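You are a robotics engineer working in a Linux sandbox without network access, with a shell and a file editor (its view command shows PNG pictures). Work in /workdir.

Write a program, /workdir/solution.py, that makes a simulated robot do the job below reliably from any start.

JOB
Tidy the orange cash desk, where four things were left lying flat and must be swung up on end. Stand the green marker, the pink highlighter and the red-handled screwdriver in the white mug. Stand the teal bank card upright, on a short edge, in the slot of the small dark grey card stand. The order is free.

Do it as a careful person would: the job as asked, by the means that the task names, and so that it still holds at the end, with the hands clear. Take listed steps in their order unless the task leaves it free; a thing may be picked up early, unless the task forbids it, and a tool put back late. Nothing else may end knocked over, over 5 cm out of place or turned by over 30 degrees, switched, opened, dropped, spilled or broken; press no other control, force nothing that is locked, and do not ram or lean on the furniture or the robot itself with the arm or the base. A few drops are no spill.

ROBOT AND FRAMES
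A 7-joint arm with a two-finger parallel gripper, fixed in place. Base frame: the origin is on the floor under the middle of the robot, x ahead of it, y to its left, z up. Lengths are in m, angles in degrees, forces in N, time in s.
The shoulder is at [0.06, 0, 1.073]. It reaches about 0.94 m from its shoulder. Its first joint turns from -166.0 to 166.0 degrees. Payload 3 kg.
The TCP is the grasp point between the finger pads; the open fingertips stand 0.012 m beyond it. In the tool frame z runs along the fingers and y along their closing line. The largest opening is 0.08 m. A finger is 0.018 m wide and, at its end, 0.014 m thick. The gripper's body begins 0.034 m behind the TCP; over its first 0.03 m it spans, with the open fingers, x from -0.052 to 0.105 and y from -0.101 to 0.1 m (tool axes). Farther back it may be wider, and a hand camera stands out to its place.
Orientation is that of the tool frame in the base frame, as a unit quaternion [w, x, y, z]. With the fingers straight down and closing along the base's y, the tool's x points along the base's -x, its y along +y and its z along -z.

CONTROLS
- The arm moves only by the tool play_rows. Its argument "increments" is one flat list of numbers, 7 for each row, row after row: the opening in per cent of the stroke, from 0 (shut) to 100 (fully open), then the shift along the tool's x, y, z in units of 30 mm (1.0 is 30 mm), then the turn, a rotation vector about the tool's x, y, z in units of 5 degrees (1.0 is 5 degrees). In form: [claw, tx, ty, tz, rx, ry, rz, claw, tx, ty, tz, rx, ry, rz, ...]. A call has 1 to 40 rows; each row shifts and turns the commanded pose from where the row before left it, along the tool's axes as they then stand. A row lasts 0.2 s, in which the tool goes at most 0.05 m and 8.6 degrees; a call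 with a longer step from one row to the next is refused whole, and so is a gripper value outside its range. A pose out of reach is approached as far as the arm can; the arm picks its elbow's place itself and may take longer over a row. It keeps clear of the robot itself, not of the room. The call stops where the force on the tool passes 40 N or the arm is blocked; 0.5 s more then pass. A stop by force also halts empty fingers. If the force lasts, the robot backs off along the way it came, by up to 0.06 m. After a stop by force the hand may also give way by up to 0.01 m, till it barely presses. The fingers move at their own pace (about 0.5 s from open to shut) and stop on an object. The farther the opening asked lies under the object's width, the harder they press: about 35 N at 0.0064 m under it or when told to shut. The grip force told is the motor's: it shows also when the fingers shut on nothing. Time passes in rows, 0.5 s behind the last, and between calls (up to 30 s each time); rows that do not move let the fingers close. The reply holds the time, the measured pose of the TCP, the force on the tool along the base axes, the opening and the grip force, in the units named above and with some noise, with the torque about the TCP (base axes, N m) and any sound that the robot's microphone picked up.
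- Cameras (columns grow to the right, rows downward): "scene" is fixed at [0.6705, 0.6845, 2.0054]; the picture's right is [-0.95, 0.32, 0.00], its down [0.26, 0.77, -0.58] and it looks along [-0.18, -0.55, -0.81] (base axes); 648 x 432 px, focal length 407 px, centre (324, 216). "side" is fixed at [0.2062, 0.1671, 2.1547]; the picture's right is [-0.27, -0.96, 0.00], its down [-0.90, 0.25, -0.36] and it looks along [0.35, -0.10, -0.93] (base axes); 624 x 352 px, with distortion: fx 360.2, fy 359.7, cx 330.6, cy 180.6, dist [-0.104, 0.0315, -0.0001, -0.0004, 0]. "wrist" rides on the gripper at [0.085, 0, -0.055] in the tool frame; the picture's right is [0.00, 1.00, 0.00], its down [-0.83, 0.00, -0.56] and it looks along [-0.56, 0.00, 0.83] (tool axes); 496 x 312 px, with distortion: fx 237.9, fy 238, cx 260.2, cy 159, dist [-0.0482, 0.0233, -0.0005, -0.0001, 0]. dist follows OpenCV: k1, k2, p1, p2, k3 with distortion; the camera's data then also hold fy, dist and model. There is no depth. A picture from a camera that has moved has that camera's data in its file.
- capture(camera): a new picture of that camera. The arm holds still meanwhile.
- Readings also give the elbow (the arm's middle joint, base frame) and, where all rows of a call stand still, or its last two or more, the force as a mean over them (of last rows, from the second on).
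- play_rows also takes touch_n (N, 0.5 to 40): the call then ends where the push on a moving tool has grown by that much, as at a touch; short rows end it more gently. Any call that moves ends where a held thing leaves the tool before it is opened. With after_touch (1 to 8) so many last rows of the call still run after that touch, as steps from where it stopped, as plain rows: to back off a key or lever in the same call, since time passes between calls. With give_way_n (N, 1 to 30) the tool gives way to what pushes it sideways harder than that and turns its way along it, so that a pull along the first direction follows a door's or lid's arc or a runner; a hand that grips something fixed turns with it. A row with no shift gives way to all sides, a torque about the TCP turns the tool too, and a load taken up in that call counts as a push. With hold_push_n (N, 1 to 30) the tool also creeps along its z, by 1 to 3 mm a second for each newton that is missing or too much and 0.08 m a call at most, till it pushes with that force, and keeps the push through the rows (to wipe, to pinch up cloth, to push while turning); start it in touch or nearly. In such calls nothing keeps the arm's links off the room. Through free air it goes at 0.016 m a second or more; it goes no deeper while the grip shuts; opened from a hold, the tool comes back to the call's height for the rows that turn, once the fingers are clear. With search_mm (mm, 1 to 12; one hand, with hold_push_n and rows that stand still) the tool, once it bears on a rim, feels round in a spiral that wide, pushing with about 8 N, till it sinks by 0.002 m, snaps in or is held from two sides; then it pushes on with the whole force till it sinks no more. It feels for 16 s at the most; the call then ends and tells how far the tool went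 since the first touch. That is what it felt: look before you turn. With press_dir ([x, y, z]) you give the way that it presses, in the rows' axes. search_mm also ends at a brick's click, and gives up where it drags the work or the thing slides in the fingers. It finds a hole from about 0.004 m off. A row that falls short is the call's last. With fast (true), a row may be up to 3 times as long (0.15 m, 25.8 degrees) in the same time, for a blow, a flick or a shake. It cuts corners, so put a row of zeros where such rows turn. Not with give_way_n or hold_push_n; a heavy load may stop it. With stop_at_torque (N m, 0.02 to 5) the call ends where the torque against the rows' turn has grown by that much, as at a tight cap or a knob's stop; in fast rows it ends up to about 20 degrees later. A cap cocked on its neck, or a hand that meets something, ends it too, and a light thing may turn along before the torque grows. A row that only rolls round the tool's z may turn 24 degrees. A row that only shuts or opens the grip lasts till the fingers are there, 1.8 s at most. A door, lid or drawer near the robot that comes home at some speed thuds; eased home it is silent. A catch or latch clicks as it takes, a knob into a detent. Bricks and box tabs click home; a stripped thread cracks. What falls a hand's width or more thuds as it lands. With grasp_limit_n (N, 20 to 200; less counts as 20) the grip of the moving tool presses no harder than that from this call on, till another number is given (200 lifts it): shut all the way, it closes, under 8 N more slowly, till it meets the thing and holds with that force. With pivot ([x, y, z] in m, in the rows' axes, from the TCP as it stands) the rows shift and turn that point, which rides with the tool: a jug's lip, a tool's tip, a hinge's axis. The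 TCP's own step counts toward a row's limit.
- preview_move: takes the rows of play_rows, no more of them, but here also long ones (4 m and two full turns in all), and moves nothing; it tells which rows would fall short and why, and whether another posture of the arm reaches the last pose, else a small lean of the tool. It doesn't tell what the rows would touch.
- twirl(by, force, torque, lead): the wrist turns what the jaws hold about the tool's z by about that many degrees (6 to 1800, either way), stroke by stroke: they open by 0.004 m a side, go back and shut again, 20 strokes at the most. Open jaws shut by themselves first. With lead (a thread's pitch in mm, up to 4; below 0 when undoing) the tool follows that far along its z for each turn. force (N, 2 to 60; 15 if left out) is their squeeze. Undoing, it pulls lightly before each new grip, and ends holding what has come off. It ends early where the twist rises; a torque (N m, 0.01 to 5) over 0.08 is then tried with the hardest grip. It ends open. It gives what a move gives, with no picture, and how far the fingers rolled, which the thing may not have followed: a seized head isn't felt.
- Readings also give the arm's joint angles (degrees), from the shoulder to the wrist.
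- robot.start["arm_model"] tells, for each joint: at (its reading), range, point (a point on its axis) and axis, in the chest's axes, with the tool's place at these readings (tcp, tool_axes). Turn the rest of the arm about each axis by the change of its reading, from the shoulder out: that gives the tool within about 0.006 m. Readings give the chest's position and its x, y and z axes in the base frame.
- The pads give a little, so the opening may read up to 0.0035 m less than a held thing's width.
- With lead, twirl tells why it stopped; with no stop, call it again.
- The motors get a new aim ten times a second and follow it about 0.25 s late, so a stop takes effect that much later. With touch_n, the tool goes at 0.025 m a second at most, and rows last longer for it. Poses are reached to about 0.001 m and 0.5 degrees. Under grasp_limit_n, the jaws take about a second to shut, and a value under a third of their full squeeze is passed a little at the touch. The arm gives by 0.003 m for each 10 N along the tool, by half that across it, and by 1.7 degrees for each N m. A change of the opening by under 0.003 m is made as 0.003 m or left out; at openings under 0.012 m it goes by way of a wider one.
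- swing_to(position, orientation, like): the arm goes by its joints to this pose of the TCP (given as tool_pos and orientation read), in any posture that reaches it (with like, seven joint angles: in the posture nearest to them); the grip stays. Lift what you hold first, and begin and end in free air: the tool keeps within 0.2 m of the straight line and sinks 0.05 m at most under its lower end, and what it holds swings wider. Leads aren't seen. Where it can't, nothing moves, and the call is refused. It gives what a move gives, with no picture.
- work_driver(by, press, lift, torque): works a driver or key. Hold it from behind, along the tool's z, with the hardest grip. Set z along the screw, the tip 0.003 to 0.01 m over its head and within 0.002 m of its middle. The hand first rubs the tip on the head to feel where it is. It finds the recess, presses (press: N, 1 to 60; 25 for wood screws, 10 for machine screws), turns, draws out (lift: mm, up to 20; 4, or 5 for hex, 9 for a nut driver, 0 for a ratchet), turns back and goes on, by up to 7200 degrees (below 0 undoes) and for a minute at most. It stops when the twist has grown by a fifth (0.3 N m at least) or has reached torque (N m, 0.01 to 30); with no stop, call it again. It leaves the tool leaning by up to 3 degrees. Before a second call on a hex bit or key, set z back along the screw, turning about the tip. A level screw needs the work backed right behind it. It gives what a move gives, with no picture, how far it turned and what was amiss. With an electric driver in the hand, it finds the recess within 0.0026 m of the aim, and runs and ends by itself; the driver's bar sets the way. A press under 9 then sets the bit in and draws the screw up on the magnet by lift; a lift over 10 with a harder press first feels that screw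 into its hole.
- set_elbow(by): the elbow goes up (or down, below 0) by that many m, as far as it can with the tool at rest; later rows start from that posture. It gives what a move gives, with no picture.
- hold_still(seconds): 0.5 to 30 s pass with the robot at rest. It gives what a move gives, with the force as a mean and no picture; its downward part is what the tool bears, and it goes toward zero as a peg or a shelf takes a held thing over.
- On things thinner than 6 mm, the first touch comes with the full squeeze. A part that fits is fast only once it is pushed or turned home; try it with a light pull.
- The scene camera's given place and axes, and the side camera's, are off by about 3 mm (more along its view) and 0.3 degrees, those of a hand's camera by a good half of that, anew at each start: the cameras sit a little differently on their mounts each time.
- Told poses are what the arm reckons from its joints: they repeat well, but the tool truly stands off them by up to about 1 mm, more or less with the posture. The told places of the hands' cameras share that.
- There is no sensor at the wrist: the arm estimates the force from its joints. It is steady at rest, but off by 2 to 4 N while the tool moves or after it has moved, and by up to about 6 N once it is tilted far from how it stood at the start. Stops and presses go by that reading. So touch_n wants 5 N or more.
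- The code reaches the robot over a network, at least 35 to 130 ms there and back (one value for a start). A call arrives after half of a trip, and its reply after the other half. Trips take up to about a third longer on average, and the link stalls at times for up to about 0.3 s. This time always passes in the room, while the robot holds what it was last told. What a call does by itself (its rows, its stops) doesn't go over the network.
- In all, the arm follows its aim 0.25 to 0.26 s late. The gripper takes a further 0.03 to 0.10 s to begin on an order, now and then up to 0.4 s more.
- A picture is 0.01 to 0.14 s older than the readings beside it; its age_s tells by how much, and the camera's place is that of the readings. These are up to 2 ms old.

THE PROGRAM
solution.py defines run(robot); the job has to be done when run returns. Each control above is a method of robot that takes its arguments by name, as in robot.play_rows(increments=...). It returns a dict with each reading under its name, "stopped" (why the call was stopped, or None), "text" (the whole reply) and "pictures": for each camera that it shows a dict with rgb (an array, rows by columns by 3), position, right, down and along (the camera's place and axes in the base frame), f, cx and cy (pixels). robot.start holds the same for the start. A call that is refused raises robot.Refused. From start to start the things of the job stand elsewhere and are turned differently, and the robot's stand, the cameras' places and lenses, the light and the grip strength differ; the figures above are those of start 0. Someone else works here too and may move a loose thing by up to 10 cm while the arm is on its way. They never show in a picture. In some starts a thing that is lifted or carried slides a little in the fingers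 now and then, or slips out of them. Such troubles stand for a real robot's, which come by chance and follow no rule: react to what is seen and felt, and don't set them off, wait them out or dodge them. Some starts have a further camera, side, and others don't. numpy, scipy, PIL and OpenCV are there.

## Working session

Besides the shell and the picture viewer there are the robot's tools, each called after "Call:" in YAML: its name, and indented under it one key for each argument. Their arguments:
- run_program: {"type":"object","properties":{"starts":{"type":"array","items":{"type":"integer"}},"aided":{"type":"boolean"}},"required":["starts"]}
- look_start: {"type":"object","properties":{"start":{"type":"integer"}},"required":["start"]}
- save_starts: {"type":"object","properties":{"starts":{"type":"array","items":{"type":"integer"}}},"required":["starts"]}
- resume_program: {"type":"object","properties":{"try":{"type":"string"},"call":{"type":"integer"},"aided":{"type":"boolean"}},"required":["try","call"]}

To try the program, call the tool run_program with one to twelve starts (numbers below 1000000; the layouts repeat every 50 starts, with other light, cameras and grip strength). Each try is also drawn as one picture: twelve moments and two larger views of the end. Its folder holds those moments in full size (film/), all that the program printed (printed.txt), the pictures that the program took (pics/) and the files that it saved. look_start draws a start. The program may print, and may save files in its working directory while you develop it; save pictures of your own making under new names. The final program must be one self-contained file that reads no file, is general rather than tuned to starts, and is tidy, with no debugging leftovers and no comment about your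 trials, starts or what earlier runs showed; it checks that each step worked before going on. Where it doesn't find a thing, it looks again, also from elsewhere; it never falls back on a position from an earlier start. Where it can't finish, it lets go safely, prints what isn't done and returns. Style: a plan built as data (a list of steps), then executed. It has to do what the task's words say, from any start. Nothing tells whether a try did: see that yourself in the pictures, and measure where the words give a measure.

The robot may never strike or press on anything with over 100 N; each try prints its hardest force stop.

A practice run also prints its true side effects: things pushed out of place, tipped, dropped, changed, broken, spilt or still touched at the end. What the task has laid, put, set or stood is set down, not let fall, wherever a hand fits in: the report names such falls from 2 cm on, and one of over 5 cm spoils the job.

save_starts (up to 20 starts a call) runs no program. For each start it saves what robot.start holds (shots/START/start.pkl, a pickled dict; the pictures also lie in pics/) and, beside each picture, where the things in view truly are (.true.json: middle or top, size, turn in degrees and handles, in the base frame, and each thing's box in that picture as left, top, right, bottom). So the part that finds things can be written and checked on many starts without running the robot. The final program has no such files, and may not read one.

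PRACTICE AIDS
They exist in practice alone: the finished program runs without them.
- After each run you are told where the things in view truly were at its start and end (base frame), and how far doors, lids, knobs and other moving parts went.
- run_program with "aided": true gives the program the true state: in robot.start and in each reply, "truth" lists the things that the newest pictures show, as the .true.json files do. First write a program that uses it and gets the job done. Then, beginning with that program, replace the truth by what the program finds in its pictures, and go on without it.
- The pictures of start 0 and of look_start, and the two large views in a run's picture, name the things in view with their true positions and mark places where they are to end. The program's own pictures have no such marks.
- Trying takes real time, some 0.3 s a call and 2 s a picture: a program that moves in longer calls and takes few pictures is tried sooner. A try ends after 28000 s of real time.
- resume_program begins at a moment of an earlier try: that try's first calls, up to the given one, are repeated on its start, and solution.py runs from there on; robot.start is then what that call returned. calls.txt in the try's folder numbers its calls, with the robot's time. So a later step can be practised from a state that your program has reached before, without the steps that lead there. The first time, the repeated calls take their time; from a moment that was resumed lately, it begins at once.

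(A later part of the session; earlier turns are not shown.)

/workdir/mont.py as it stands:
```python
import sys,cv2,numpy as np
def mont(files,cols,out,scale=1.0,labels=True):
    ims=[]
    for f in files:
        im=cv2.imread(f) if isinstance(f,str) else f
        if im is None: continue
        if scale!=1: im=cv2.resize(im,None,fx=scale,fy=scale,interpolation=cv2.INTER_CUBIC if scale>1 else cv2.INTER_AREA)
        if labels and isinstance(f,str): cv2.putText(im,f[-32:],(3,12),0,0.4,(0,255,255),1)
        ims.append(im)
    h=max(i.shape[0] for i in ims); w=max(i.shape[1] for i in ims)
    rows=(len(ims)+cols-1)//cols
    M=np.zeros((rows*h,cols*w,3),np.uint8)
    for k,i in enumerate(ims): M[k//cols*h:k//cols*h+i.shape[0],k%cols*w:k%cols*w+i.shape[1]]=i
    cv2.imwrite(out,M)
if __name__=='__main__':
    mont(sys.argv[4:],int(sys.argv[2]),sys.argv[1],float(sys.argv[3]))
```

View /workdir/v/a.png

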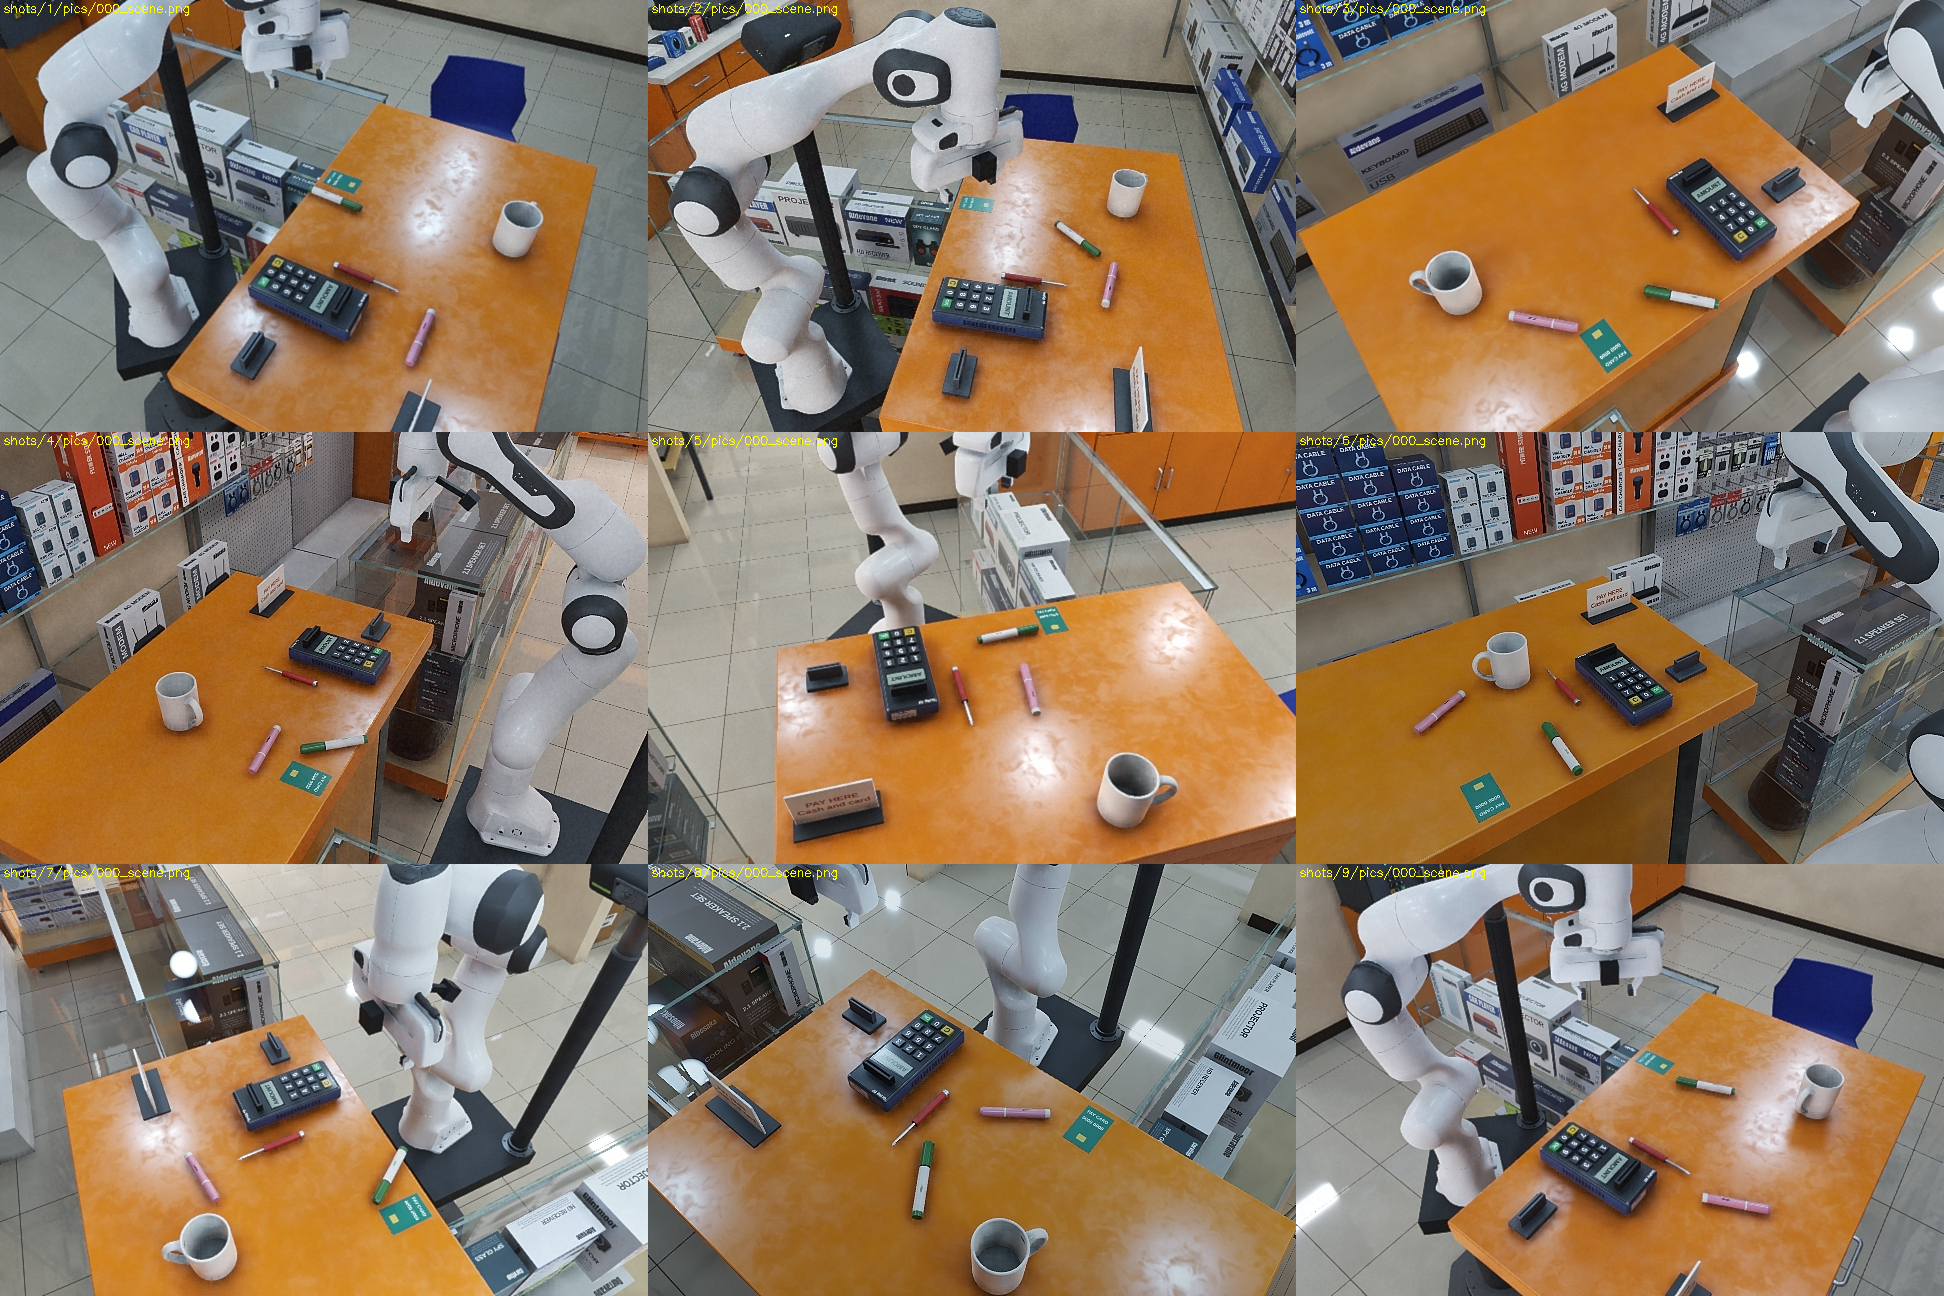

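View /workdir/v/b.png

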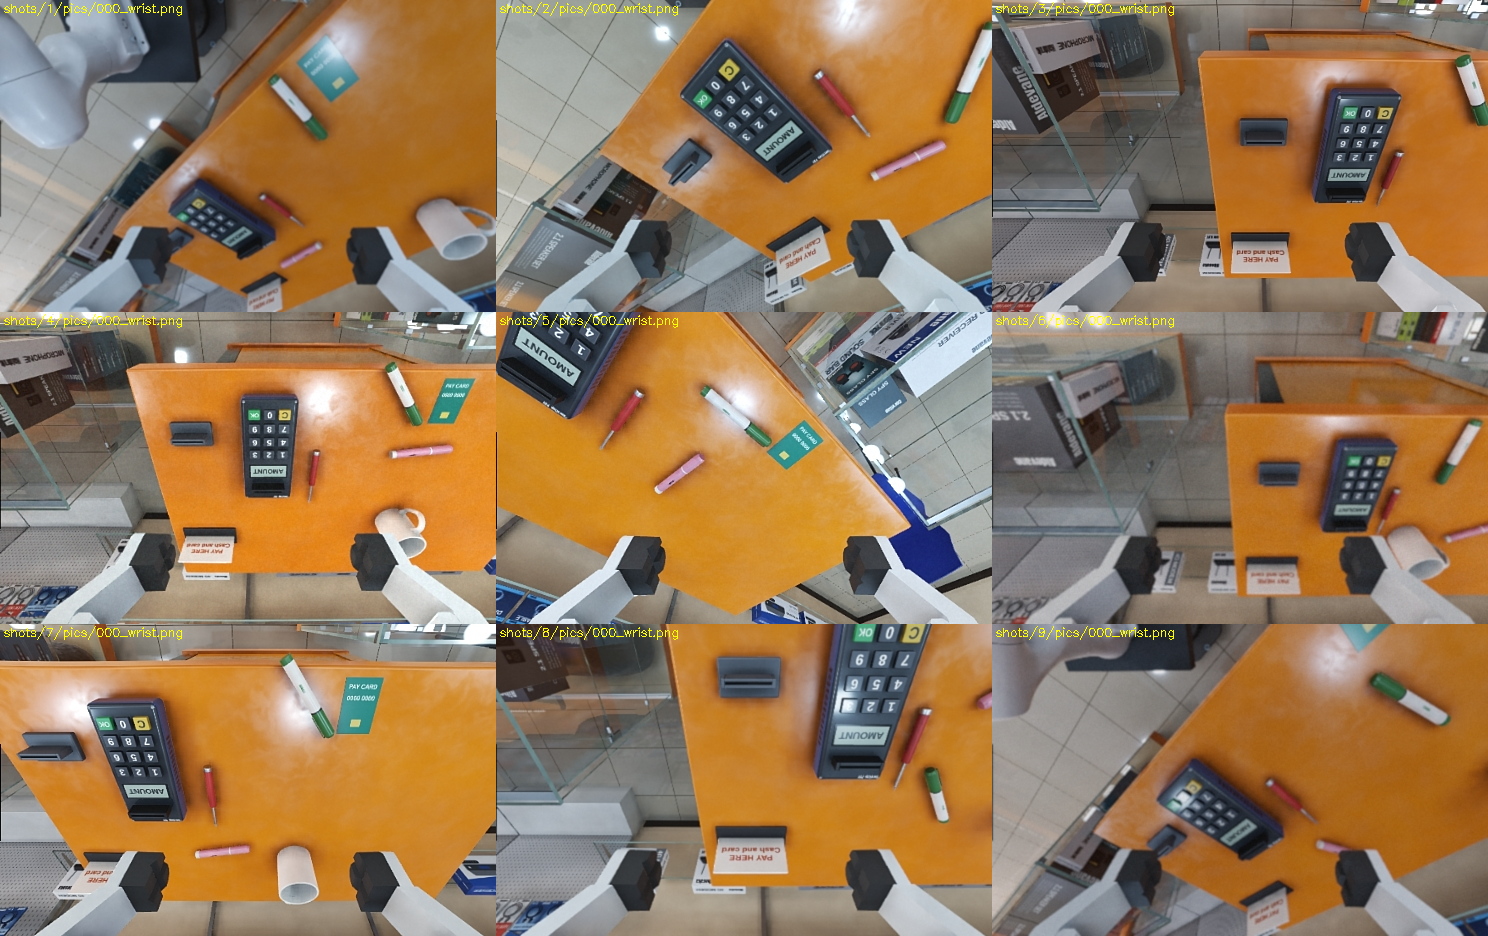

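```bash
cd /workdir && cat > summ.py <<'E'
import pickle,json,glob,sys,os
import numpy as np
def truth(i):
    T={}
    for f in glob.glob(f'shots/{i}/pics/*.true.json'):
        for t in json.load(open(f))['things']: T[t['name']]=t
    return T
if __name__=='__main__':
  names=set()
  for i in range(0,50):
    if not os.path.exists(f'shots/{i}'): continue
    s=pickle.load(open(f'shots/{i}/start.pkl','rb'))
    T=truth(i)
    names|=set(T)
    w=T['payment card stand first well']
    a=np.radians(w['yaw']+90); R=np.array([[np.cos(a),np.sin(a)],[-np.sin(a),np.cos(a)]])
    o=np.array(w['top'][:2])
    f=lambda n: ((R@(np.array(T[n]['centre'][:2])-o)).round(3).tolist(), (T[n]['yaw']-w['yaw']-90+180)%360-180) if n in T else None
    print(i,len(s['pictures']),s['chest position'][2],'well',w['top'],w['yaw'],'shoulder',(R@(np.array([.06,0])-o)).round(2),'card',f('bank card'),'scr',f('cross screwdriver'),'mk',f('marker pen'),'hl',f('highlighter'),'mug',f('mug'))
  print(names)
  for i in range(40):
    for n,t in truth(i).items():
        if n in names and 'key' not in n: print(t); names.discard(n)
E
python3 summ.py
```

```text
0 3 1.073 well [0.5, -0.155, 1.122] -90.0 shoulder [-0.44  0.16] card ([-0.063, 0.49], -90.0) scr ([0.109, 0.25], -90.0) mk ([-0.041, 0.361], 174.0) hl ([0.23, 0.197], 160.0) mug ([0.331, 0.549], 65.0)
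1 3 1.073 well [0.428, 0.209, 1.122] -45.0 shoulder [-0.41  0.11] card ([-0.063, 0.49], -90.0) scr ([0.108, 0.25], -90.0) mk ([-0.049, 0.421], -2.0) hl ([0.254, 0.175], -90.0) mug ([0.351, 0.499], 75.0)
2 3 1.073 well [0.428, 0.209, 1.122] -45.0 shoulder [-0.41  0.11] card ([-0.063, 0.49], -90.0) scr ([0.108, 0.25], -90.0) mk ([0.194, 0.399], -42.0) hl ([0.267, 0.272], 80.0) mug ([0.315, 0.557], 47.0)
3 3 1.0731 well [0.5, -0.105, 1.122] -90.0 shoulder [-0.44  0.1 ] card ([-0.063, 0.49], -90.0) scr ([0.109, 0.25], -90.0) mk ([-0.071, 0.329], 42.0) hl ([0.034, 0.554], -138.0) mug ([0.179, 0.661], 53.0)
4 3 1.073 well [0.45, -0.105, 1.122] -90.0 shoulder [-0.39  0.1 ] card ([-0.063, 0.49], -90.0) scr ([0.109, 0.25], -90.0) mk ([-0.075, 0.395], 40.0) hl ([0.039, 0.468], 97.0) mug ([0.223, 0.472], 162.0)
5 3 1.0731 well [0.209, -0.428, 1.122] -135.0 shoulder [-0.41  0.2 ] card ([-0.063, 0.49], -90.0) scr ([0.108, 0.25], -90.0) mk ([-0.033, 0.383], 93.0) hl ([0.123, 0.379], 173.0) mug ([0.398, 0.462], 75.0)
6 3 1.0729 well [0.55, -0.055, 1.122] -90.0 shoulder [-0.49  0.06] card ([-0.063, 0.49], -90.0) scr ([0.109, 0.25], -90.0) mk ([-0.046, 0.335], -2.0) hl ([0.171, 0.484], 117.0) mug ([0.194, 0.34], 83.0)
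7 3 1.073 well [0.45, -0.155, 1.122] -90.0 shoulder [-0.39  0.16] card ([-0.063, 0.49], -90.0) scr ([0.109, 0.25], -90.0) mk ([-0.075, 0.411], 35.0) hl ([0.256, 0.257], 101.0) mug ([0.297, 0.413], -15.0)
8 3 1.0731 well [0.45, -0.105, 1.122] -90.0 shoulder [-0.39  0.1 ] card ([-0.063, 0.49], -90.0) scr ([0.109, 0.25], -90.0) mk ([0.193, 0.334], -146.0) hl ([-0.004, 0.373], -53.0) mug ([0.217, 0.524], 152.0)
9 3 1.073 well [0.428, 0.209, 1.122] -45.0 shoulder [-0.41  0.11] card ([-0.063, 0.49], -90.0) scr ([0.108, 0.25], -90.0) mk ([0.079, 0.484], -160.0) hl ([0.283, 0.242], 24.0) mug ([0.298, 0.556], -105.0)
10 3 1.0729 well [0.5, -0.105, 1.122] -90.0 shoulder [-0.44  0.1 ] card ([-0.063, 0.49], -90.0) scr ([0.109, 0.25], -90.0) mk ([0.014, 0.515], 74.0) hl ([0.243, 0.172], -153.0) mug ([0.319, 0.501], 57.0)
11 3 1.073 well [0.45, -0.155, 1.122] -90.0 shoulder [-0.39  0.16] card ([-0.063, 0.49], -90.0) scr ([0.109, 0.25], -90.0) mk ([0.07, 0.566], 17.0) hl ([0.082, 0.363], -129.0) mug ([0.286, 0.413], -26.0)
12 3 1.0729 well [0.45, -0.105, 1.122] -90.0 shoulder [-0.39  0.1 ] card ([-0.063, 0.49], -90.0) scr ([0.109, 0.25], -90.0) mk ([0.056, 0.35], -143.0) hl ([0.285, 0.221], 74.0) mug ([0.21, 0.404], 116.0)
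13 3 1.0731 well [0.5, -0.105, 1.122] -90.0 shoulder [-0.44  0.1 ] card ([-0.063, 0.49], -90.0) scr ([0.109, 0.25], -90.0) mk ([0.019, 0.355], 100.0) hl ([0.24, 0.488], -125.0) mug ([0.048, 0.506], 127.0)
14 3 1.073 well [0.45, -0.155, 1.122] -90.0 shoulder [-0.39  0.16] card ([-0.063, 0.49], -90.0) scr ([0.109, 0.25], -90.0) mk ([0.059, 0.487], 163.0) hl ([0.251, 0.277], -110.0) mug ([0.099, 0.656], -156.0)
15 3 1.0729 well [0.209, -0.428, 1.122] -135.0 shoulder [-0.41  0.2 ] card ([-0.063, 0.49], -90.0) scr ([0.108, 0.25], -90.0) mk ([0.015, 0.375], 177.0) hl ([0.267, 0.244], -102.0) mug ([0.352, 0.528], -175.0)
16 3 1.0732 well [0.5, -0.105, 1.122] -90.0 shoulder [-0.44  0.1 ] card ([-0.063, 0.49], -90.0) scr ([0.109, 0.25], -90.0) mk ([0.013, 0.382], 110.0) hl ([0.314, 0.309], -104.0) mug ([0.305, 0.497], -41.0)
17 3 1.0729 well [0.5, -0.105, 1.122] -90.0 shoulder [-0.44  0.1 ] card ([-0.063, 0.49], -90.0) scr ([0.109, 0.25], -90.0) mk ([-0.051, 0.402], -22.0) hl ([0.325, 0.303], -101.0) mug ([0.158, 0.381], 32.0)
18 3 1.0729 well [0.45, -0.105, 1.122] -90.0 shoulder [-0.39  0.1 ] card ([-0.063, 0.49], -90.0) scr ([0.109, 0.25], -90.0) mk ([0.209, 0.356], 177.0) hl ([0.261, 0.253], -147.0) mug ([0.172, 0.604], 103.0)
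19 3 1.073 well [0.5, -0.055, 1.122] -90.0 shoulder [-0.44  0.06] card ([-0.063, 0.49], -90.0) scr ([0.109, 0.25], -90.0) mk ([-0.037, 0.335], -74.0) hl ([0.198, 0.453], -118.0) mug ([-0.001, 0.618], -88.0)
20 3 1.073 well [0.5, -0.105, 1.122] -90.0 shoulder [-0.44  0.1 ] card ([-0.063, 0.49], -90.0) scr ([0.109, 0.25], -90.0) mk ([-0.006, 0.396], 158.0) hl ([0.155, 0.41], -31.0) mug ([0.295, 0.422], -162.0)
21 3 1.0732 well [0.45, -0.155, 1.122] -90.0 shoulder [-0.39  0.16] card ([-0.063, 0.49], -90.0) scr ([0.109, 0.25], -90.0) mk ([0.017, 0.368], 79.0) hl ([0.061, 0.524], 92.0) mug ([0.219, 0.438], 61.0)
22 3 1.0731 well [0.5, -0.105, 1.122] -90.0 shoulder [-0.44  0.1 ] card ([-0.063, 0.49], -90.0) scr ([0.109, 0.25], -90.0) mk ([-0.027, 0.397], -62.0) hl ([0.16, 0.408], 108.0) mug ([0.198, 0.619], -146.0)
23 3 1.073 well [0.55, -0.155, 1.122] -90.0 shoulder [-0.49  0.16] card ([-0.063, 0.49], -90.0) scr ([0.109, 0.25], -90.0) mk ([0.133, 0.455], 0.0) hl ([0.172, 0.355], -173.0) mug ([0.249, 0.592], 153.0)
24 3 1.0731 well [0.209, -0.428, 1.122] -135.0 shoulder [-0.41  0.2 ] card ([-0.063, 0.49], -90.0) scr ([0.108, 0.25], -90.0) mk ([-0.048, 0.328], 93.0) hl ([0.132, 0.378], 160.0) mug ([0.276, 0.651], -4.0)
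25 3 1.0731 well [0.5, -0.155, 1.122] -90.0 shoulder [-0.44  0.16] card ([-0.063, 0.49], -90.0) scr ([0.109, 0.25], -90.0) mk ([0.108, 0.515], 134.0) hl ([0.19, 0.32], 173.0) mug ([0.319, 0.449], 152.0)
26 3 1.073 well [0.45, -0.055, 1.122] -90.0 shoulder [-0.39  0.06] card ([-0.063, 0.49], -90.0) scr ([0.109, 0.25], -90.0) mk ([-0.037, 0.348], -169.0) hl ([0.329, 0.356], -163.0) mug ([0.256, 0.634], 85.0)
27 3 1.073 well [0.45, -0.155, 1.122] -90.0 shoulder [-0.39  0.16] card ([-0.063, 0.49], -90.0) scr ([0.109, 0.25], -90.0) mk ([-0.07, 0.287], -26.0) hl ([0.284, 0.27], 131.0) mug ([0.358, 0.518], 98.0)
28 3 1.0728 well [0.5, -0.155, 1.122] -90.0 shoulder [-0.44  0.16] card ([-0.063, 0.49], -90.0) scr ([0.109, 0.25], -90.0) mk ([-0.054, 0.383], 137.0) hl ([0.028, 0.568], 2.0) mug ([0.122, 0.393], 9.0)
29 3 1.073 well [0.45, -0.155, 1.122] -90.0 shoulder [-0.39  0.16] card ([-0.063, 0.49], -90.0) scr ([0.109, 0.25], -90.0) mk ([-0.041, 0.321], -73.0) hl ([0.054, 0.333], -123.0) mug ([0.219, 0.466], 112.0)
30 3 1.0731 well [0.55, -0.105, 1.122] -90.0 shoulder [-0.49  0.1 ] card ([-0.063, 0.49], -90.0) scr ([0.109, 0.25], -90.0) mk ([0.134, 0.454], 89.0) hl ([0.167, 0.296], -179.0) mug ([0.245, 0.44], -140.0)
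31 3 1.0731 well [0.5, -0.155, 1.122] -90.0 shoulder [-0.44  0.16] card ([-0.063, 0.49], -90.0) scr ([0.109, 0.25], -90.0) mk ([-0.018, 0.381], 75.0) hl ([0.128, 0.325], -155.0) mug ([0.222, 0.467], -125.0)
32 3 1.0729 well [0.5, -0.105, 1.122] -90.0 shoulder [-0.44  0.1 ] card ([-0.063, 0.49], -90.0) scr ([0.109, 0.25], -90.0) mk ([0.144, 0.347], -154.0) hl ([0.069, 0.471], -91.0) mug ([0.158, 0.667], 99.0)
33 3 1.0728 well [0.55, -0.105, 1.122] -90.0 shoulder [-0.49  0.1 ] card ([-0.063, 0.49], -90.0) scr ([0.109, 0.25], -90.0) mk ([0.045, 0.445], -89.0) hl ([0.146, 0.513], -94.0) mug ([0.233, 0.645], 69.0)
34 3 1.073 well [0.55, -0.105, 1.122] -90.0 shoulder [-0.49  0.1 ] card ([-0.063, 0.49], -90.0) scr ([0.109, 0.25], -90.0) mk ([0.043, 0.56], 121.0) hl ([-0.05, 0.393], 152.0) mug ([0.283, 0.419], -61.0)
35 3 1.0731 well [0.5, -0.155, 1.122] -90.0 shoulder [-0.44  0.16] card ([-0.063, 0.49], -90.0) scr ([0.109, 0.25], -90.0) mk ([-0.033, 0.404], -141.0) hl ([0.232, 0.325], -173.0) mug ([0.158, 0.635], -176.0)
36 3 1.0729 well [0.209, -0.428, 1.122] -135.0 shoulder [-0.41  0.2 ] card ([-0.063, 0.49], -90.0) scr ([0.108, 0.25], -90.0) mk ([0.038, 0.464], -44.0) hl ([0.256, 0.444], 33.0) mug ([0.4, 0.538], 56.0)
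37 3 1.0731 well [0.45, -0.055, 1.122] -90.0 shoulder [-0.39  0.06] card ([-0.063, 0.49], -90.0) scr ([0.109, 0.25], -90.0) mk ([0.123, 0.389], -92.0) hl ([0.194, 0.435], 117.0) mug ([0.098, 0.629], -67.0)
38 3 1.073 well [0.5, -0.105, 1.122] -90.0 shoulder [-0.44  0.1 ] card ([-0.063, 0.49], -90.0) scr ([0.109, 0.25], -90.0) mk ([-0.055, 0.299], -46.0) hl ([0.268, 0.342], 131.0) mug ([0.059, 0.673], 20.0)
39 3 1.0732 well [0.5, -0.105, 1.122] -90.0 shoulder [-0.44  0.1 ] card ([-0.063, 0.49], -90.0) scr ([0.109, 0.25], -90.0) mk ([-0.002, 0.371], -170.0) hl ([0.132, 0.33], 46.0) mug ([0.229, 0.652], -115.0)
{'card terminal zero key', 'card terminal eight key', 'card terminal one key', 'card terminal five key', 'card terminal two key', 'payment card stand', 'card terminal clear key', 'card terminal four key', 'marker pen', 'card terminal enter key', 'highlighter', 'card terminal nine key', 'mug', 'card terminal six key', 'cross screwdriver', 'card terminal three key', 'bank card', 'card terminal seven key', 'payment card stand first well'}
{'name': 'marker pen', 'centre': [0.459, 0.206, 1.119], 'size': [0.135, 0.02, 0.018], 'yaw': 174.0, 'tilt': 0, 'foot_top_z': [1.11, 1.128], 'box': [314, 244, 368, 261]}
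{'name': 'mug', 'centre': [0.831, 0.394, 1.157], 'size': [0.116, 0.078, 0.095], 'yaw': 65.0, 'tilt': 0, 'foot_top_z': [1.11, 1.205], 'handles': [[0.854, 0.443, 1.165]], 'box': [176, 335, 226, 402]}
{'name': 'highlighter', 'centre': [0.73, 0.042, 1.118], 'size': [0.122, 0.017, 0.017], 'yaw': 160.0, 'tilt': 0, 'foot_top_z': [1.11, 1.127], 'box': [198, 227, 246, 234]}
{'name': 'cross screwdriver', 'centre': [0.609, 0.095, 1.117], 'size': [0.015, 0.015, 0.143], 'yaw': -90.0, 'tilt': 90, 'foot_top_z': [1.109, 1.125], 'box': [245, 224, 299, 242]}
{'name': 'bank card', 'centre': [0.437, 0.335, 1.11], 'size': [0.054, 0.001, 0.086], 'yaw': -90.0, 'tilt': 90, 'foot_top_z': [1.11, 1.111], 'box': [348, 282, 390, 313]}
{'name': 'payment card stand first well', 'top': [0.5, -0.155, 1.122], 'size': [0.056, 0.003], 'yaw': -90.0}
{'name': 'payment card stand', 'centre': [0.5, -0.105, 1.131], 'size': [0.08, 0.05, 0.042], 'yaw': -90.0, 'tilt': 0, 'foot_top_z': [1.11, 1.152], 'box': [465, 166, 510, 204]}
```

```bash
cd /workdir && cat > base.py <<'E'
import numpy as np, cv2, pickle, time
from scipy.spatial.transform import Rotation as Rot
def unit(v):
    v=np.asarray(v,float); return v/np.linalg.norm(v)
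def rot(axis,deg): return Rot.from_rotvec(unit(axis)*np.radians(deg)).as_matrix()
def frame(z,x):
    z=unit(z); x=unit(np.asarray(x,float)-z*np.dot(x,z)); return np.column_stack([x,np.cross(z,x),z])
class Arm:
    def __init__(s,robot):
        s.r=robot; s.claw=100; s.log=[]; s.take(robot.start)
    def take(s,rep):
        s.rep=rep; s.p=np.array(rep['tool_pos']); s.R=Rot.from_quat(rep['orientation'],scalar_first=True).as_matrix(); s.q=np.array(rep['joint angles']); s.log.append(rep); return rep
    def rows(s,p0,R0,p,R,step=0.04,turn=7.5,claw=None):
        rv=Rot.from_matrix(R0.T@R).as_rotvec(); n=max(1,int(np.ceil(max(np.linalg.norm(p-p0)/step,np.degrees(np.linalg.norm(rv))/turn))))
        out=[]
        for k in range(n):
            Rk=R0@Rot.from_rotvec(rv*k/n).as_matrix()
            out.append([s.claw,*(Rk.T@(p-p0)/n/0.03),*(np.degrees(rv)/n/5)])
        return out
    def go(s,p,R=None,step=0.04,turn=7.5,claw=None,**kw):
        if claw is not None: s.claw=claw
        R=s.R if R is None else R; p=np.array(p,float)
        rows=s.rows(s.p,s.R,p,R,step,turn)
        for i in range(0,len(rows),40):
            rep=s.take(s.r.play_rows(increments=[float(x) for r in rows[i:i+40] for x in r],**kw))
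            if rep['stopped']: break
        print('go',p.round(4),'err mm',((s.p-p)*1000).round(1),'deg',np.degrees(Rot.from_matrix(R.T@s.R).as_rotvec()).round(2),'F',rep['wrist_force'],'w',rep['gripper_width'],'q',s.q,'t',rep['time_s'],rep['stopped'])
        return rep
    def swing(s,p,R,like=None):
        kw={} if like is None else dict(like=[float(x) for x in like])
        rep=s.take(s.r.swing_to(position=[float(x) for x in p],orientation=[float(x) for x in Rot.from_matrix(R).as_quat(scalar_first=True)],**kw))
        print('swing',np.round(p,4),'err mm',((s.p-p)*1000).round(1),'deg',np.degrees(Rot.from_matrix(R.T@s.R).as_rotvec()).round(2),'F',rep['wrist_force'],'q',s.q,'t',rep['time_s'],rep['stopped'])
        return rep
    def grip(s,claw,n=1,**kw):
        s.claw=claw; rep=s.take(s.r.play_rows(increments=[claw,0,0,0,0,0,0]*n,**kw)); print('grip',claw,rep['gripper_width'],rep['grasp_force'],rep['wrist_force'],rep['tool_pos'],rep['stopped']); return rep
    def cap(s,c='wrist'):
        rep=s.r.capture(camera=c); s.log.append(rep); return rep
E
cat > e1.py <<'E'
def run(robot):
    import os; print(os.getcwd(), [a for a in dir(robot) if not a.startswith('_')])
    A=Arm(robot)
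    D=frame([0,0,-1],[-1,0,0])
    rep=A.go([0.40,0.1,1.45],D); print(rep.keys(), list(rep['pictures'])); print(rep['text'])
    rep=A.cap(); print(rep.keys(), rep['text'])
    L=rot([0,1,0],34)@D
    cam=np.array([0.085,0,-0.055])
    def look(c,R):
        A.go(np.array(c)-R@cam,R); A.cap()
    look([0.55,0.25,1.55],L)
    A.cap('scene')
    look([0.43,0.335,1.32],L)
    look([0.46,0.206,1.30],L)
    look([0.61,0.095,1.30],L)
    look([0.73,0.042,1.32],L)
    look([0.5,-0.155,1.32],L)
    look([0.5,-0.155,1.28],L)
    Z=rot([0,0,1],-90)
    look([0.5,-0.155,1.40],Z@L)
    look([0.5,-0.155,1.29],Z@L)
    A.go([0.5,-0.155,1.24],Z@D); A.cap(); A.cap('scene'); A.cap('side')
    A.go([0.5,-0.155,1.40],Z@D)
    A.go([0.6,0.25,1.40],D); A.cap()
    print(robot.preview_move(increments=[100,-10,0,0,0,0,0]))
    A.grip(0); A.cap()
    pickle.dump(A.log,open('log.pkl','wb'))
E
cat base.py e1.py > solution.py
```

```text
(no output)
```

Call:
run_program:
  starts: [0]
  aided: true

```text
start 0: the program ran to its end; ended at 27 s after 31 calls; force stops 0; side effects: none; picture: runs/003_start0/film.png
truly, at the start (base frame, m): marker pen middle [0.459, 0.206, 1.119], turned 174.0 degrees; mug middle [0.831, 0.394, 1.157], turned 65.0 degrees; highlighter middle [0.73, 0.042, 1.118], turned 160.0 degrees; cross screwdriver middle [0.609, 0.095, 1.117], turned -90.0 degrees; bank card middle [0.437, 0.335, 1.11], turned -90.0 degrees; payment card stand first well top [0.5, -0.155, 1.122], turned -90.0 degrees
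truly, at the end (base frame, m): marker pen middle [0.459, 0.206, 1.119], turned 174.0 degrees; mug middle [0.831, 0.394, 1.157], turned 65.0 degrees; highlighter middle [0.73, 0.042, 1.118], turned 160.0 degrees; cross screwdriver middle [0.609, 0.095, 1.117], turned -90.0 degrees; bank card middle [0.437, 0.335, 1.11], turned -90.0 degrees; card terminal one key middle [0.525, 0.021, 1.153], slid to -0.0 (shut 0.0, open 0.003); card terminal four key middle [0.499, 0.021, 1.153], slid to -0.0 (shut 0.0, open 0.003); card terminal seven key middle [0.473, 0.021, 1.153], slid to -0.0 (shut 0.0, open 0.003); card terminal two key middle [0.525, -0.005, 1.153], slid to -0.0 (shut 0.0, open 0.003); card terminal five key middle [0.499, -0.005, 1.153], slid to -0.0 (shut 0.0, open 0.003); card terminal clear key middle [0.447, 0.021, 1.153], slid to -0.0 (shut 0.0, open 0.003); card terminal middle [0.53, -0.005, 1.141], turned -90.0 degrees; card terminal eight key middle [0.473, -0.005, 1.153], slid to -0.0 (shut 0.0, open 0.003); card terminal three key middle [0.525, -0.031, 1.153], slid to -0.0 (shut 0.0, open 0.003); card terminal six key middle [0.499, -0.031, 1.153], slid to -0.0 (shut 0.0, open 0.003); card terminal zero key middle [0.447, -0.005, 1.153], slid to -0.0 (shut 0.0, open 0.003)
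truly, parts that move: card terminal clear key slides from 0 (shut) to 3 (open) mm: -0 at the start, -0 to -0 on the way, -0 at the end; card terminal seven key slides from 0 (shut) to 3 (open) mm: -0 at the start, -0 to -0 on the way, -0 at the end; card terminal zero key slides from 0 (shut) to 3 (open) mm: -0 at the start, -0 to -0 on the way, -0 at the end; card terminal four key slides from 0 (shut) to 3 (open) mm: -0 at the start, -0 to -0 on the way, -0 at the end; card terminal eight key slides from 0 (shut) to 3 (open) mm: -0 at the start, -0 to -0 on the way, -0 at the end; card terminal enter key slides from 0 (shut) to 3 (open) mm: -0 at the start, -0 to -0 on the way, -0 at the end; card terminal five key slides from 0 (shut) to 3 (open) mm: -0 at the start, -0 to -0 on the way, -0 at the end; card terminal one key slides from 0 (shut) to 3 (open) mm: -0 at the start, -0 to -0 on the way, -0 at the end
43, 1.165]]}, {'name': 'highlighter', 'centre': [0.73, 0.042, 1.118], 'size': [0.122, 0.017, 0.017], 'yaw': 160.0, 'tilt': 0, 'foot_top_z': [1.11, 1.127]}, {'name': 'cross screwdriver', 'centre': [0.609, 0.095, 1.117], 'size': [0.015, 0.015, 0.143], 'yaw': -90.0, 'tilt': 90, 'foot_top_z': [1.109, 1.125]}, {'name': 'bank card', 'centre': [0.437, 0.335, 1.11], 'size': [0.054, 0.001, 0.086], 'yaw': -90.0, 'tilt': 90, 'foot_top_z': [1.11, 1.111]}, {'name': 'payment card stand first well', 'top': [0.5, -0.155, 1.122], 'size': [0.056, 0.003], 'yaw': -90.0}, {'name': 'card terminal one key', 'centre': [0.525, 0.021, 1.153], 'handles': [[0.525, 0.021, 1.156]], 'moves': 'slides', 'axis': [0.0, 0.0, -1.0], 'now': -0.0, 'shut_open': [0.0, 0.003]}, {'name': 'card terminal four key', 'centre': [0.499, 0.021, 1.153], 'handles': [[0.499, 0.021, 1.156]], 'moves': 'slides', 'axis':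 [0.0, 0.0, -1.0], 'now': -0.0, 'shut_open': [0.0, 0.003]}, {'name': 'card terminal seven key', 'centre': [0.473, 0.021, 1.153], 'handles': [[0.473, 0.021, 1.156]], 'moves': 'slides', 'axis': [0.0, 0.0, -1.0], 'now': -0.0, 'shut_open': [0.0, 0.003]}, {'name': 'card terminal two key', 'centre': [0.525, -0.005, 1.153], 'handles': [[0.525, -0.005, 1.156]], 'moves': 'slides', 'axis': [0.0, 0.0, -1.0], 'now': -0.0, 'shut_open': [0.0, 0.003]}, {'name': 'card terminal five key', 'centre': [0.499, -0.005, 1.153], 'handles': [[0.499, -0.005, 1.156]], 'moves': 'slides', 'axis': [0.0, 0.0, -1.0], 'now': -0.0, 'shut_open': [0.0, 0.003]}, {'name': 'card terminal clear key', 'centre': [0.447, 0.021, 1.153], 'handles': [[0.447, 0.021, 1.156]], 'moves': 'slides', 'axis': [0.0, 0.0, -1.0], 'now': -0.0, 'shut_open': [0.0, 0.003]}, {'name': 'card terminal', 'centre': [0.53, -0.005, 1.141], 'size': [0.1, 0.22, 0.062], 'yaw': -90.0, 'tilt': 0, 'foot_top_z': [1.11, 1.172]}, {'name': 'card terminal eight key', 'centre': [0.473, -0.005, 1.153], 'handles': [[0.473, -0.005, 1.156]], 'moves': 'slides', 'axis': [0.0, 0.0, -1.0], 'now': -0.0, 'shut_open': [0.0, 0.003]}, {'name': 'card terminal three key', 'centre': [0.525, -0.031, 1.153], 'handles': [[0.525, -0.031, 1.156]], 'moves': 'slides', 'axis': [0.0, 0.0, -1.0], 'now': -0.0, 'shut_open': [0.0, 0.003]}, {'name': 'card terminal six key', 'centre': [0.499, -0.031, 1.153], 'handles': [[0.499, -0.031, 1.156]], 'moves': 'slides', 'axis': [0.0, 0.0, -1.0], 'now': -0.0, 'shut_open': [0.0, 0.003]}], 'pictures': {}}
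grip 0 0.0 27.1 [-0.4, 0.6, 0.5] [0.5912, 0.2068, 1.399] None
```

```bash
cd /workdir && ls runs/003_start0 runs/003_start0/pics | head -80; cut -c1-260 runs/003_start0/printed.txt | head -70; head -c 1200 runs/003_start0/calls.txt
```

```text
runs/003_start0:
calls.txt
film
film.png
log.pkl
pics
printed.txt
solution.py

runs/003_start0/pics:
000_scene.json
000_scene.png
000_side.json
000_side.png
000_wrist.json
000_wrist.png
002_wrist.json
002_wrist.png
004_wrist.json
004_wrist.png
005_scene.json
005_scene.png
007_wrist.json
007_wrist.png
009_wrist.json
009_wrist.png
012_wrist.json
012_wrist.png
014_wrist.json
014_wrist.png
016_wrist.json
016_wrist.png
018_wrist.json
018_wrist.png
021_wrist.json
021_wrist.png
023_wrist.json
023_wrist.png
025_wrist.json
025_wrist.png
026_scene.json
026_scene.png
027_side.json
027_side.png
031_wrist.json
031_wrist.png
034_wrist.json
034_wrist.png
/workdir/runs/003_start0 ['Refused', 'start']
go [0.4  0.1  1.45] err mm [ 0.2 -0.4 -0.1] deg [0.   0.11 0.  ] F [-0.7, -1.0, 0.7] w 0.0799 q [ 56.1 -22.9 -24.5  80.3 -10.7 120.4  27.8] t 2.3 None
dict_keys(['stopped', 'text', 'time_s', 'tool_pos', 'orientation', 'wrist_force', 'moment', 'gripper_width', 'grasp_force', 'joint angles', 'elbow', "joints allow a turn about the tool's z of", 'chest position', 'chest axes', 'truth', 'pictures']) []
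time_s: 2.3
tool_pos: [0.4002, 0.0996, 1.4499]
orientation: [-0.001, 0.0, 1.0, 0.0]
wrist_force: [-0.7, -1.0, 0.7]
moment: [0.08, -0.16, -0.03]
gripper_width: 0.0799
grasp_force: 0.0
joint angles: [56.1, -22.9, -24.5, 80.3, -10.7, 120.4, 27.8]
elbow: [0.058, -0.0639, 1.3929]
joints allow a turn about the tool's z of: [100.0, -290.0]
chest position: [0.0002, 0.0001, 1.073]
chest axes: [[1.0, -0.0001, 0.0], [0.0001, 1.0, 0.0], [0.0, 0.0, 1.0]]
dict_keys(['stopped', 'text', 'taken', 'truth', 'pictures']) taken
go [0.5897 0.25   1.4569] err mm [-118.4  -93.4   -4.8] deg [  0.22 -21.26   0.07] F [-1.2, -0.7, 0.5] w 0.0799 q [ 37.4  19.8 -38.7  28.7  21.9 146.5  16.1] t 4.0 None
go [0.4697 0.335  1.2269] err mm [-1.5  0.5  0. ] deg [-0.01  0.19 -0.36] F [-3.8, -0.1, 0.7] w 0.0799 q [ 59.8  17.8 -36.   74.5  26.7 121.4  29.8] t 6.5 None
go [0.4997 0.206  1.2069] err mm [ 0.8 -0.5 -0.3] deg [-0.07 -0.03  0.22] F [-2.6, -0.8, 0.1] w 0.0799 q [ 54.   10.7 -38.8  85.9  16.4 118.5  17.6] t 8.0 None
go [0.6497 0.095  1.2069] err mm [-14.1  10.6  -0.6] deg [-0.03 -0.06  0.11] F [-1.3, -1.0, -0.3] w 0.0799 q [ 18.2  49.1 -36.   25.   31.  143.5   4.9] t 9.8 None
go [0.7697 0.042  1.2269] err mm [-134.5   63.2  -20.4] deg [-0.03 -0.03  0.11] F [-1.6, -0.5, -0.2] w 0.0799 q [ 18.2  49.  -36.   25.   30.9 143.5   4.8] t 10.7 None
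go [ 0.5397 -0.155   1.2269] err mm [ 0.3 -0.2 -0.2] deg [-0.19  0.08 -0.18] F [-2.3, 0.7, -0.2] w 0.0799 q [ 2.370e+01  1.950e+01 -4.780e+01  7.500e+01  1.000e-01  1.228e+02
 -2.650e+01] t 13.0 None
go [ 0.5397 -0.155   1.1869] err mm [-0.3  0.  -0.3] deg [0.22 0.08 0.07] F [-2.8, 0.9, -0.3] w 0.0799 q [ 25.3  17.5 -47.1  83.2  -0.8 116.3 -24.2] t 13.8 None
go [ 0.5    -0.1947  1.3069] err mm [ 0.4 -0.5  0.3] deg [-0.28  0.13  0.08] F [-1.5, 0.3, -1.1] w 0.0799 q [ 27.3  -1.4 -63.4  86.1  28.4 113.1  61.3] t 17.2 None
go [ 0.5    -0.1947  1.1969] err mm [-0.9  0.3 -0.7] deg [0.16 0.05 0.05] F [-0.1, 0.7, -0.4] w 0.0799 q [ 30.4  -8.3 -62.2 105.7  21.6  96.3  58.5] t 18.5 None
go [ 0.5   -0.155  1.24 ] err mm [ 0.4 -1.   1.1] deg [ 0.   -0.16  0.16] F [0.2, -1.8, -0.3] w 0.0799 q [ 24.5 -21.3 -36.  111.2 -12.4  86.4  81.4] t 20.1 None
go [ 0.5   -0.155  1.4  ] err mm [-0.5  0.8 -0.1] deg [-0.41  0.08 -0.65] F [-1.5, -0.3, -0.6] w 0.0799 q [ 26.2  -9.1 -39.   76.5  -5.9 110.1  74.9] t 21.7 None
go [0.6  0.25 1.4 ] err mm [ -8.8 -43.2  -0.9] deg [-0.23  0.23  9.64] F [-0.4, 0.4, 0.6] w 0.0799 q [ 28.9  29.2 -21.   24.8  13.  127.1  27.9] t 25.3 None
{'stopped': None, 'text': 'would fall short: row 1 (row 1: the arm is stretched; short by 0.299 m and 0.0 degrees; no clear posture reaches the last pose from here)', 'would fall short': 'row 1 (row 1: the arm is stretched; short by 0.299 m and 0.0 degrees; no
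grip 0 0.0 27.1 [-0.4, 0.6, 0.5] [0.5912, 0.2068, 1.399] None
1 2.3 s play_rows
2 2.4 s capture
3 4.0 s play_rows
4 4.1 s capture
5 4.2 s capture
6 6.5 s play_rows
7 6.6 s capture
8 8.0 s play_rows
9 8.1 s capture
10 9.8 s play_rows
11 9.9 s capture
12 10.7 s play_rows
13 10.8 s capture
14 13.0 s play_rows
15 13.1 s capture
16 13.8 s play_rows
17 13.9 s capture
18 17.2 s play_rows
19 17.3 s capture
20 18.5 s play_rows
21 18.5 s capture
22 20.1 s play_rows
23 20.2 s capture
24 20.3 s capture
25 20.3 s capture
26 21.7 s play_rows
27 25.3 s play_rows
28 25.4 s capture
29 25.4 s preview_move
30 27.4 s play_rows
31 27.4 s capture
```

View /workdir/runs/003_start0/film.png

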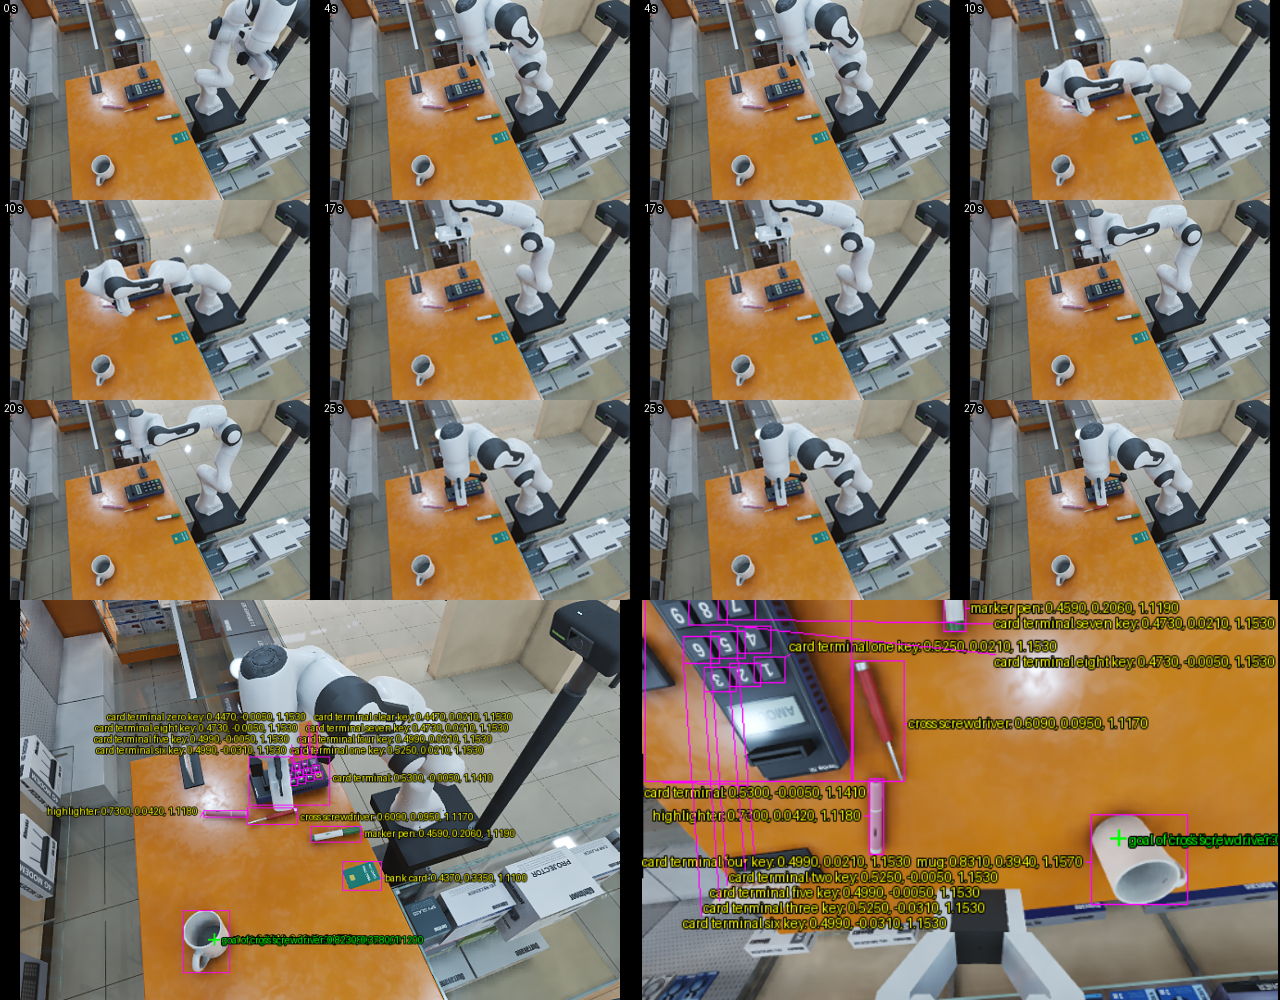

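```bash
cd /workdir && python3 mont.py v/a.png 3 1.3 runs/003_start0/pics/{007,009,012,016,018,021,023,025,034}_wrist.png
```

```text
(no output)
```

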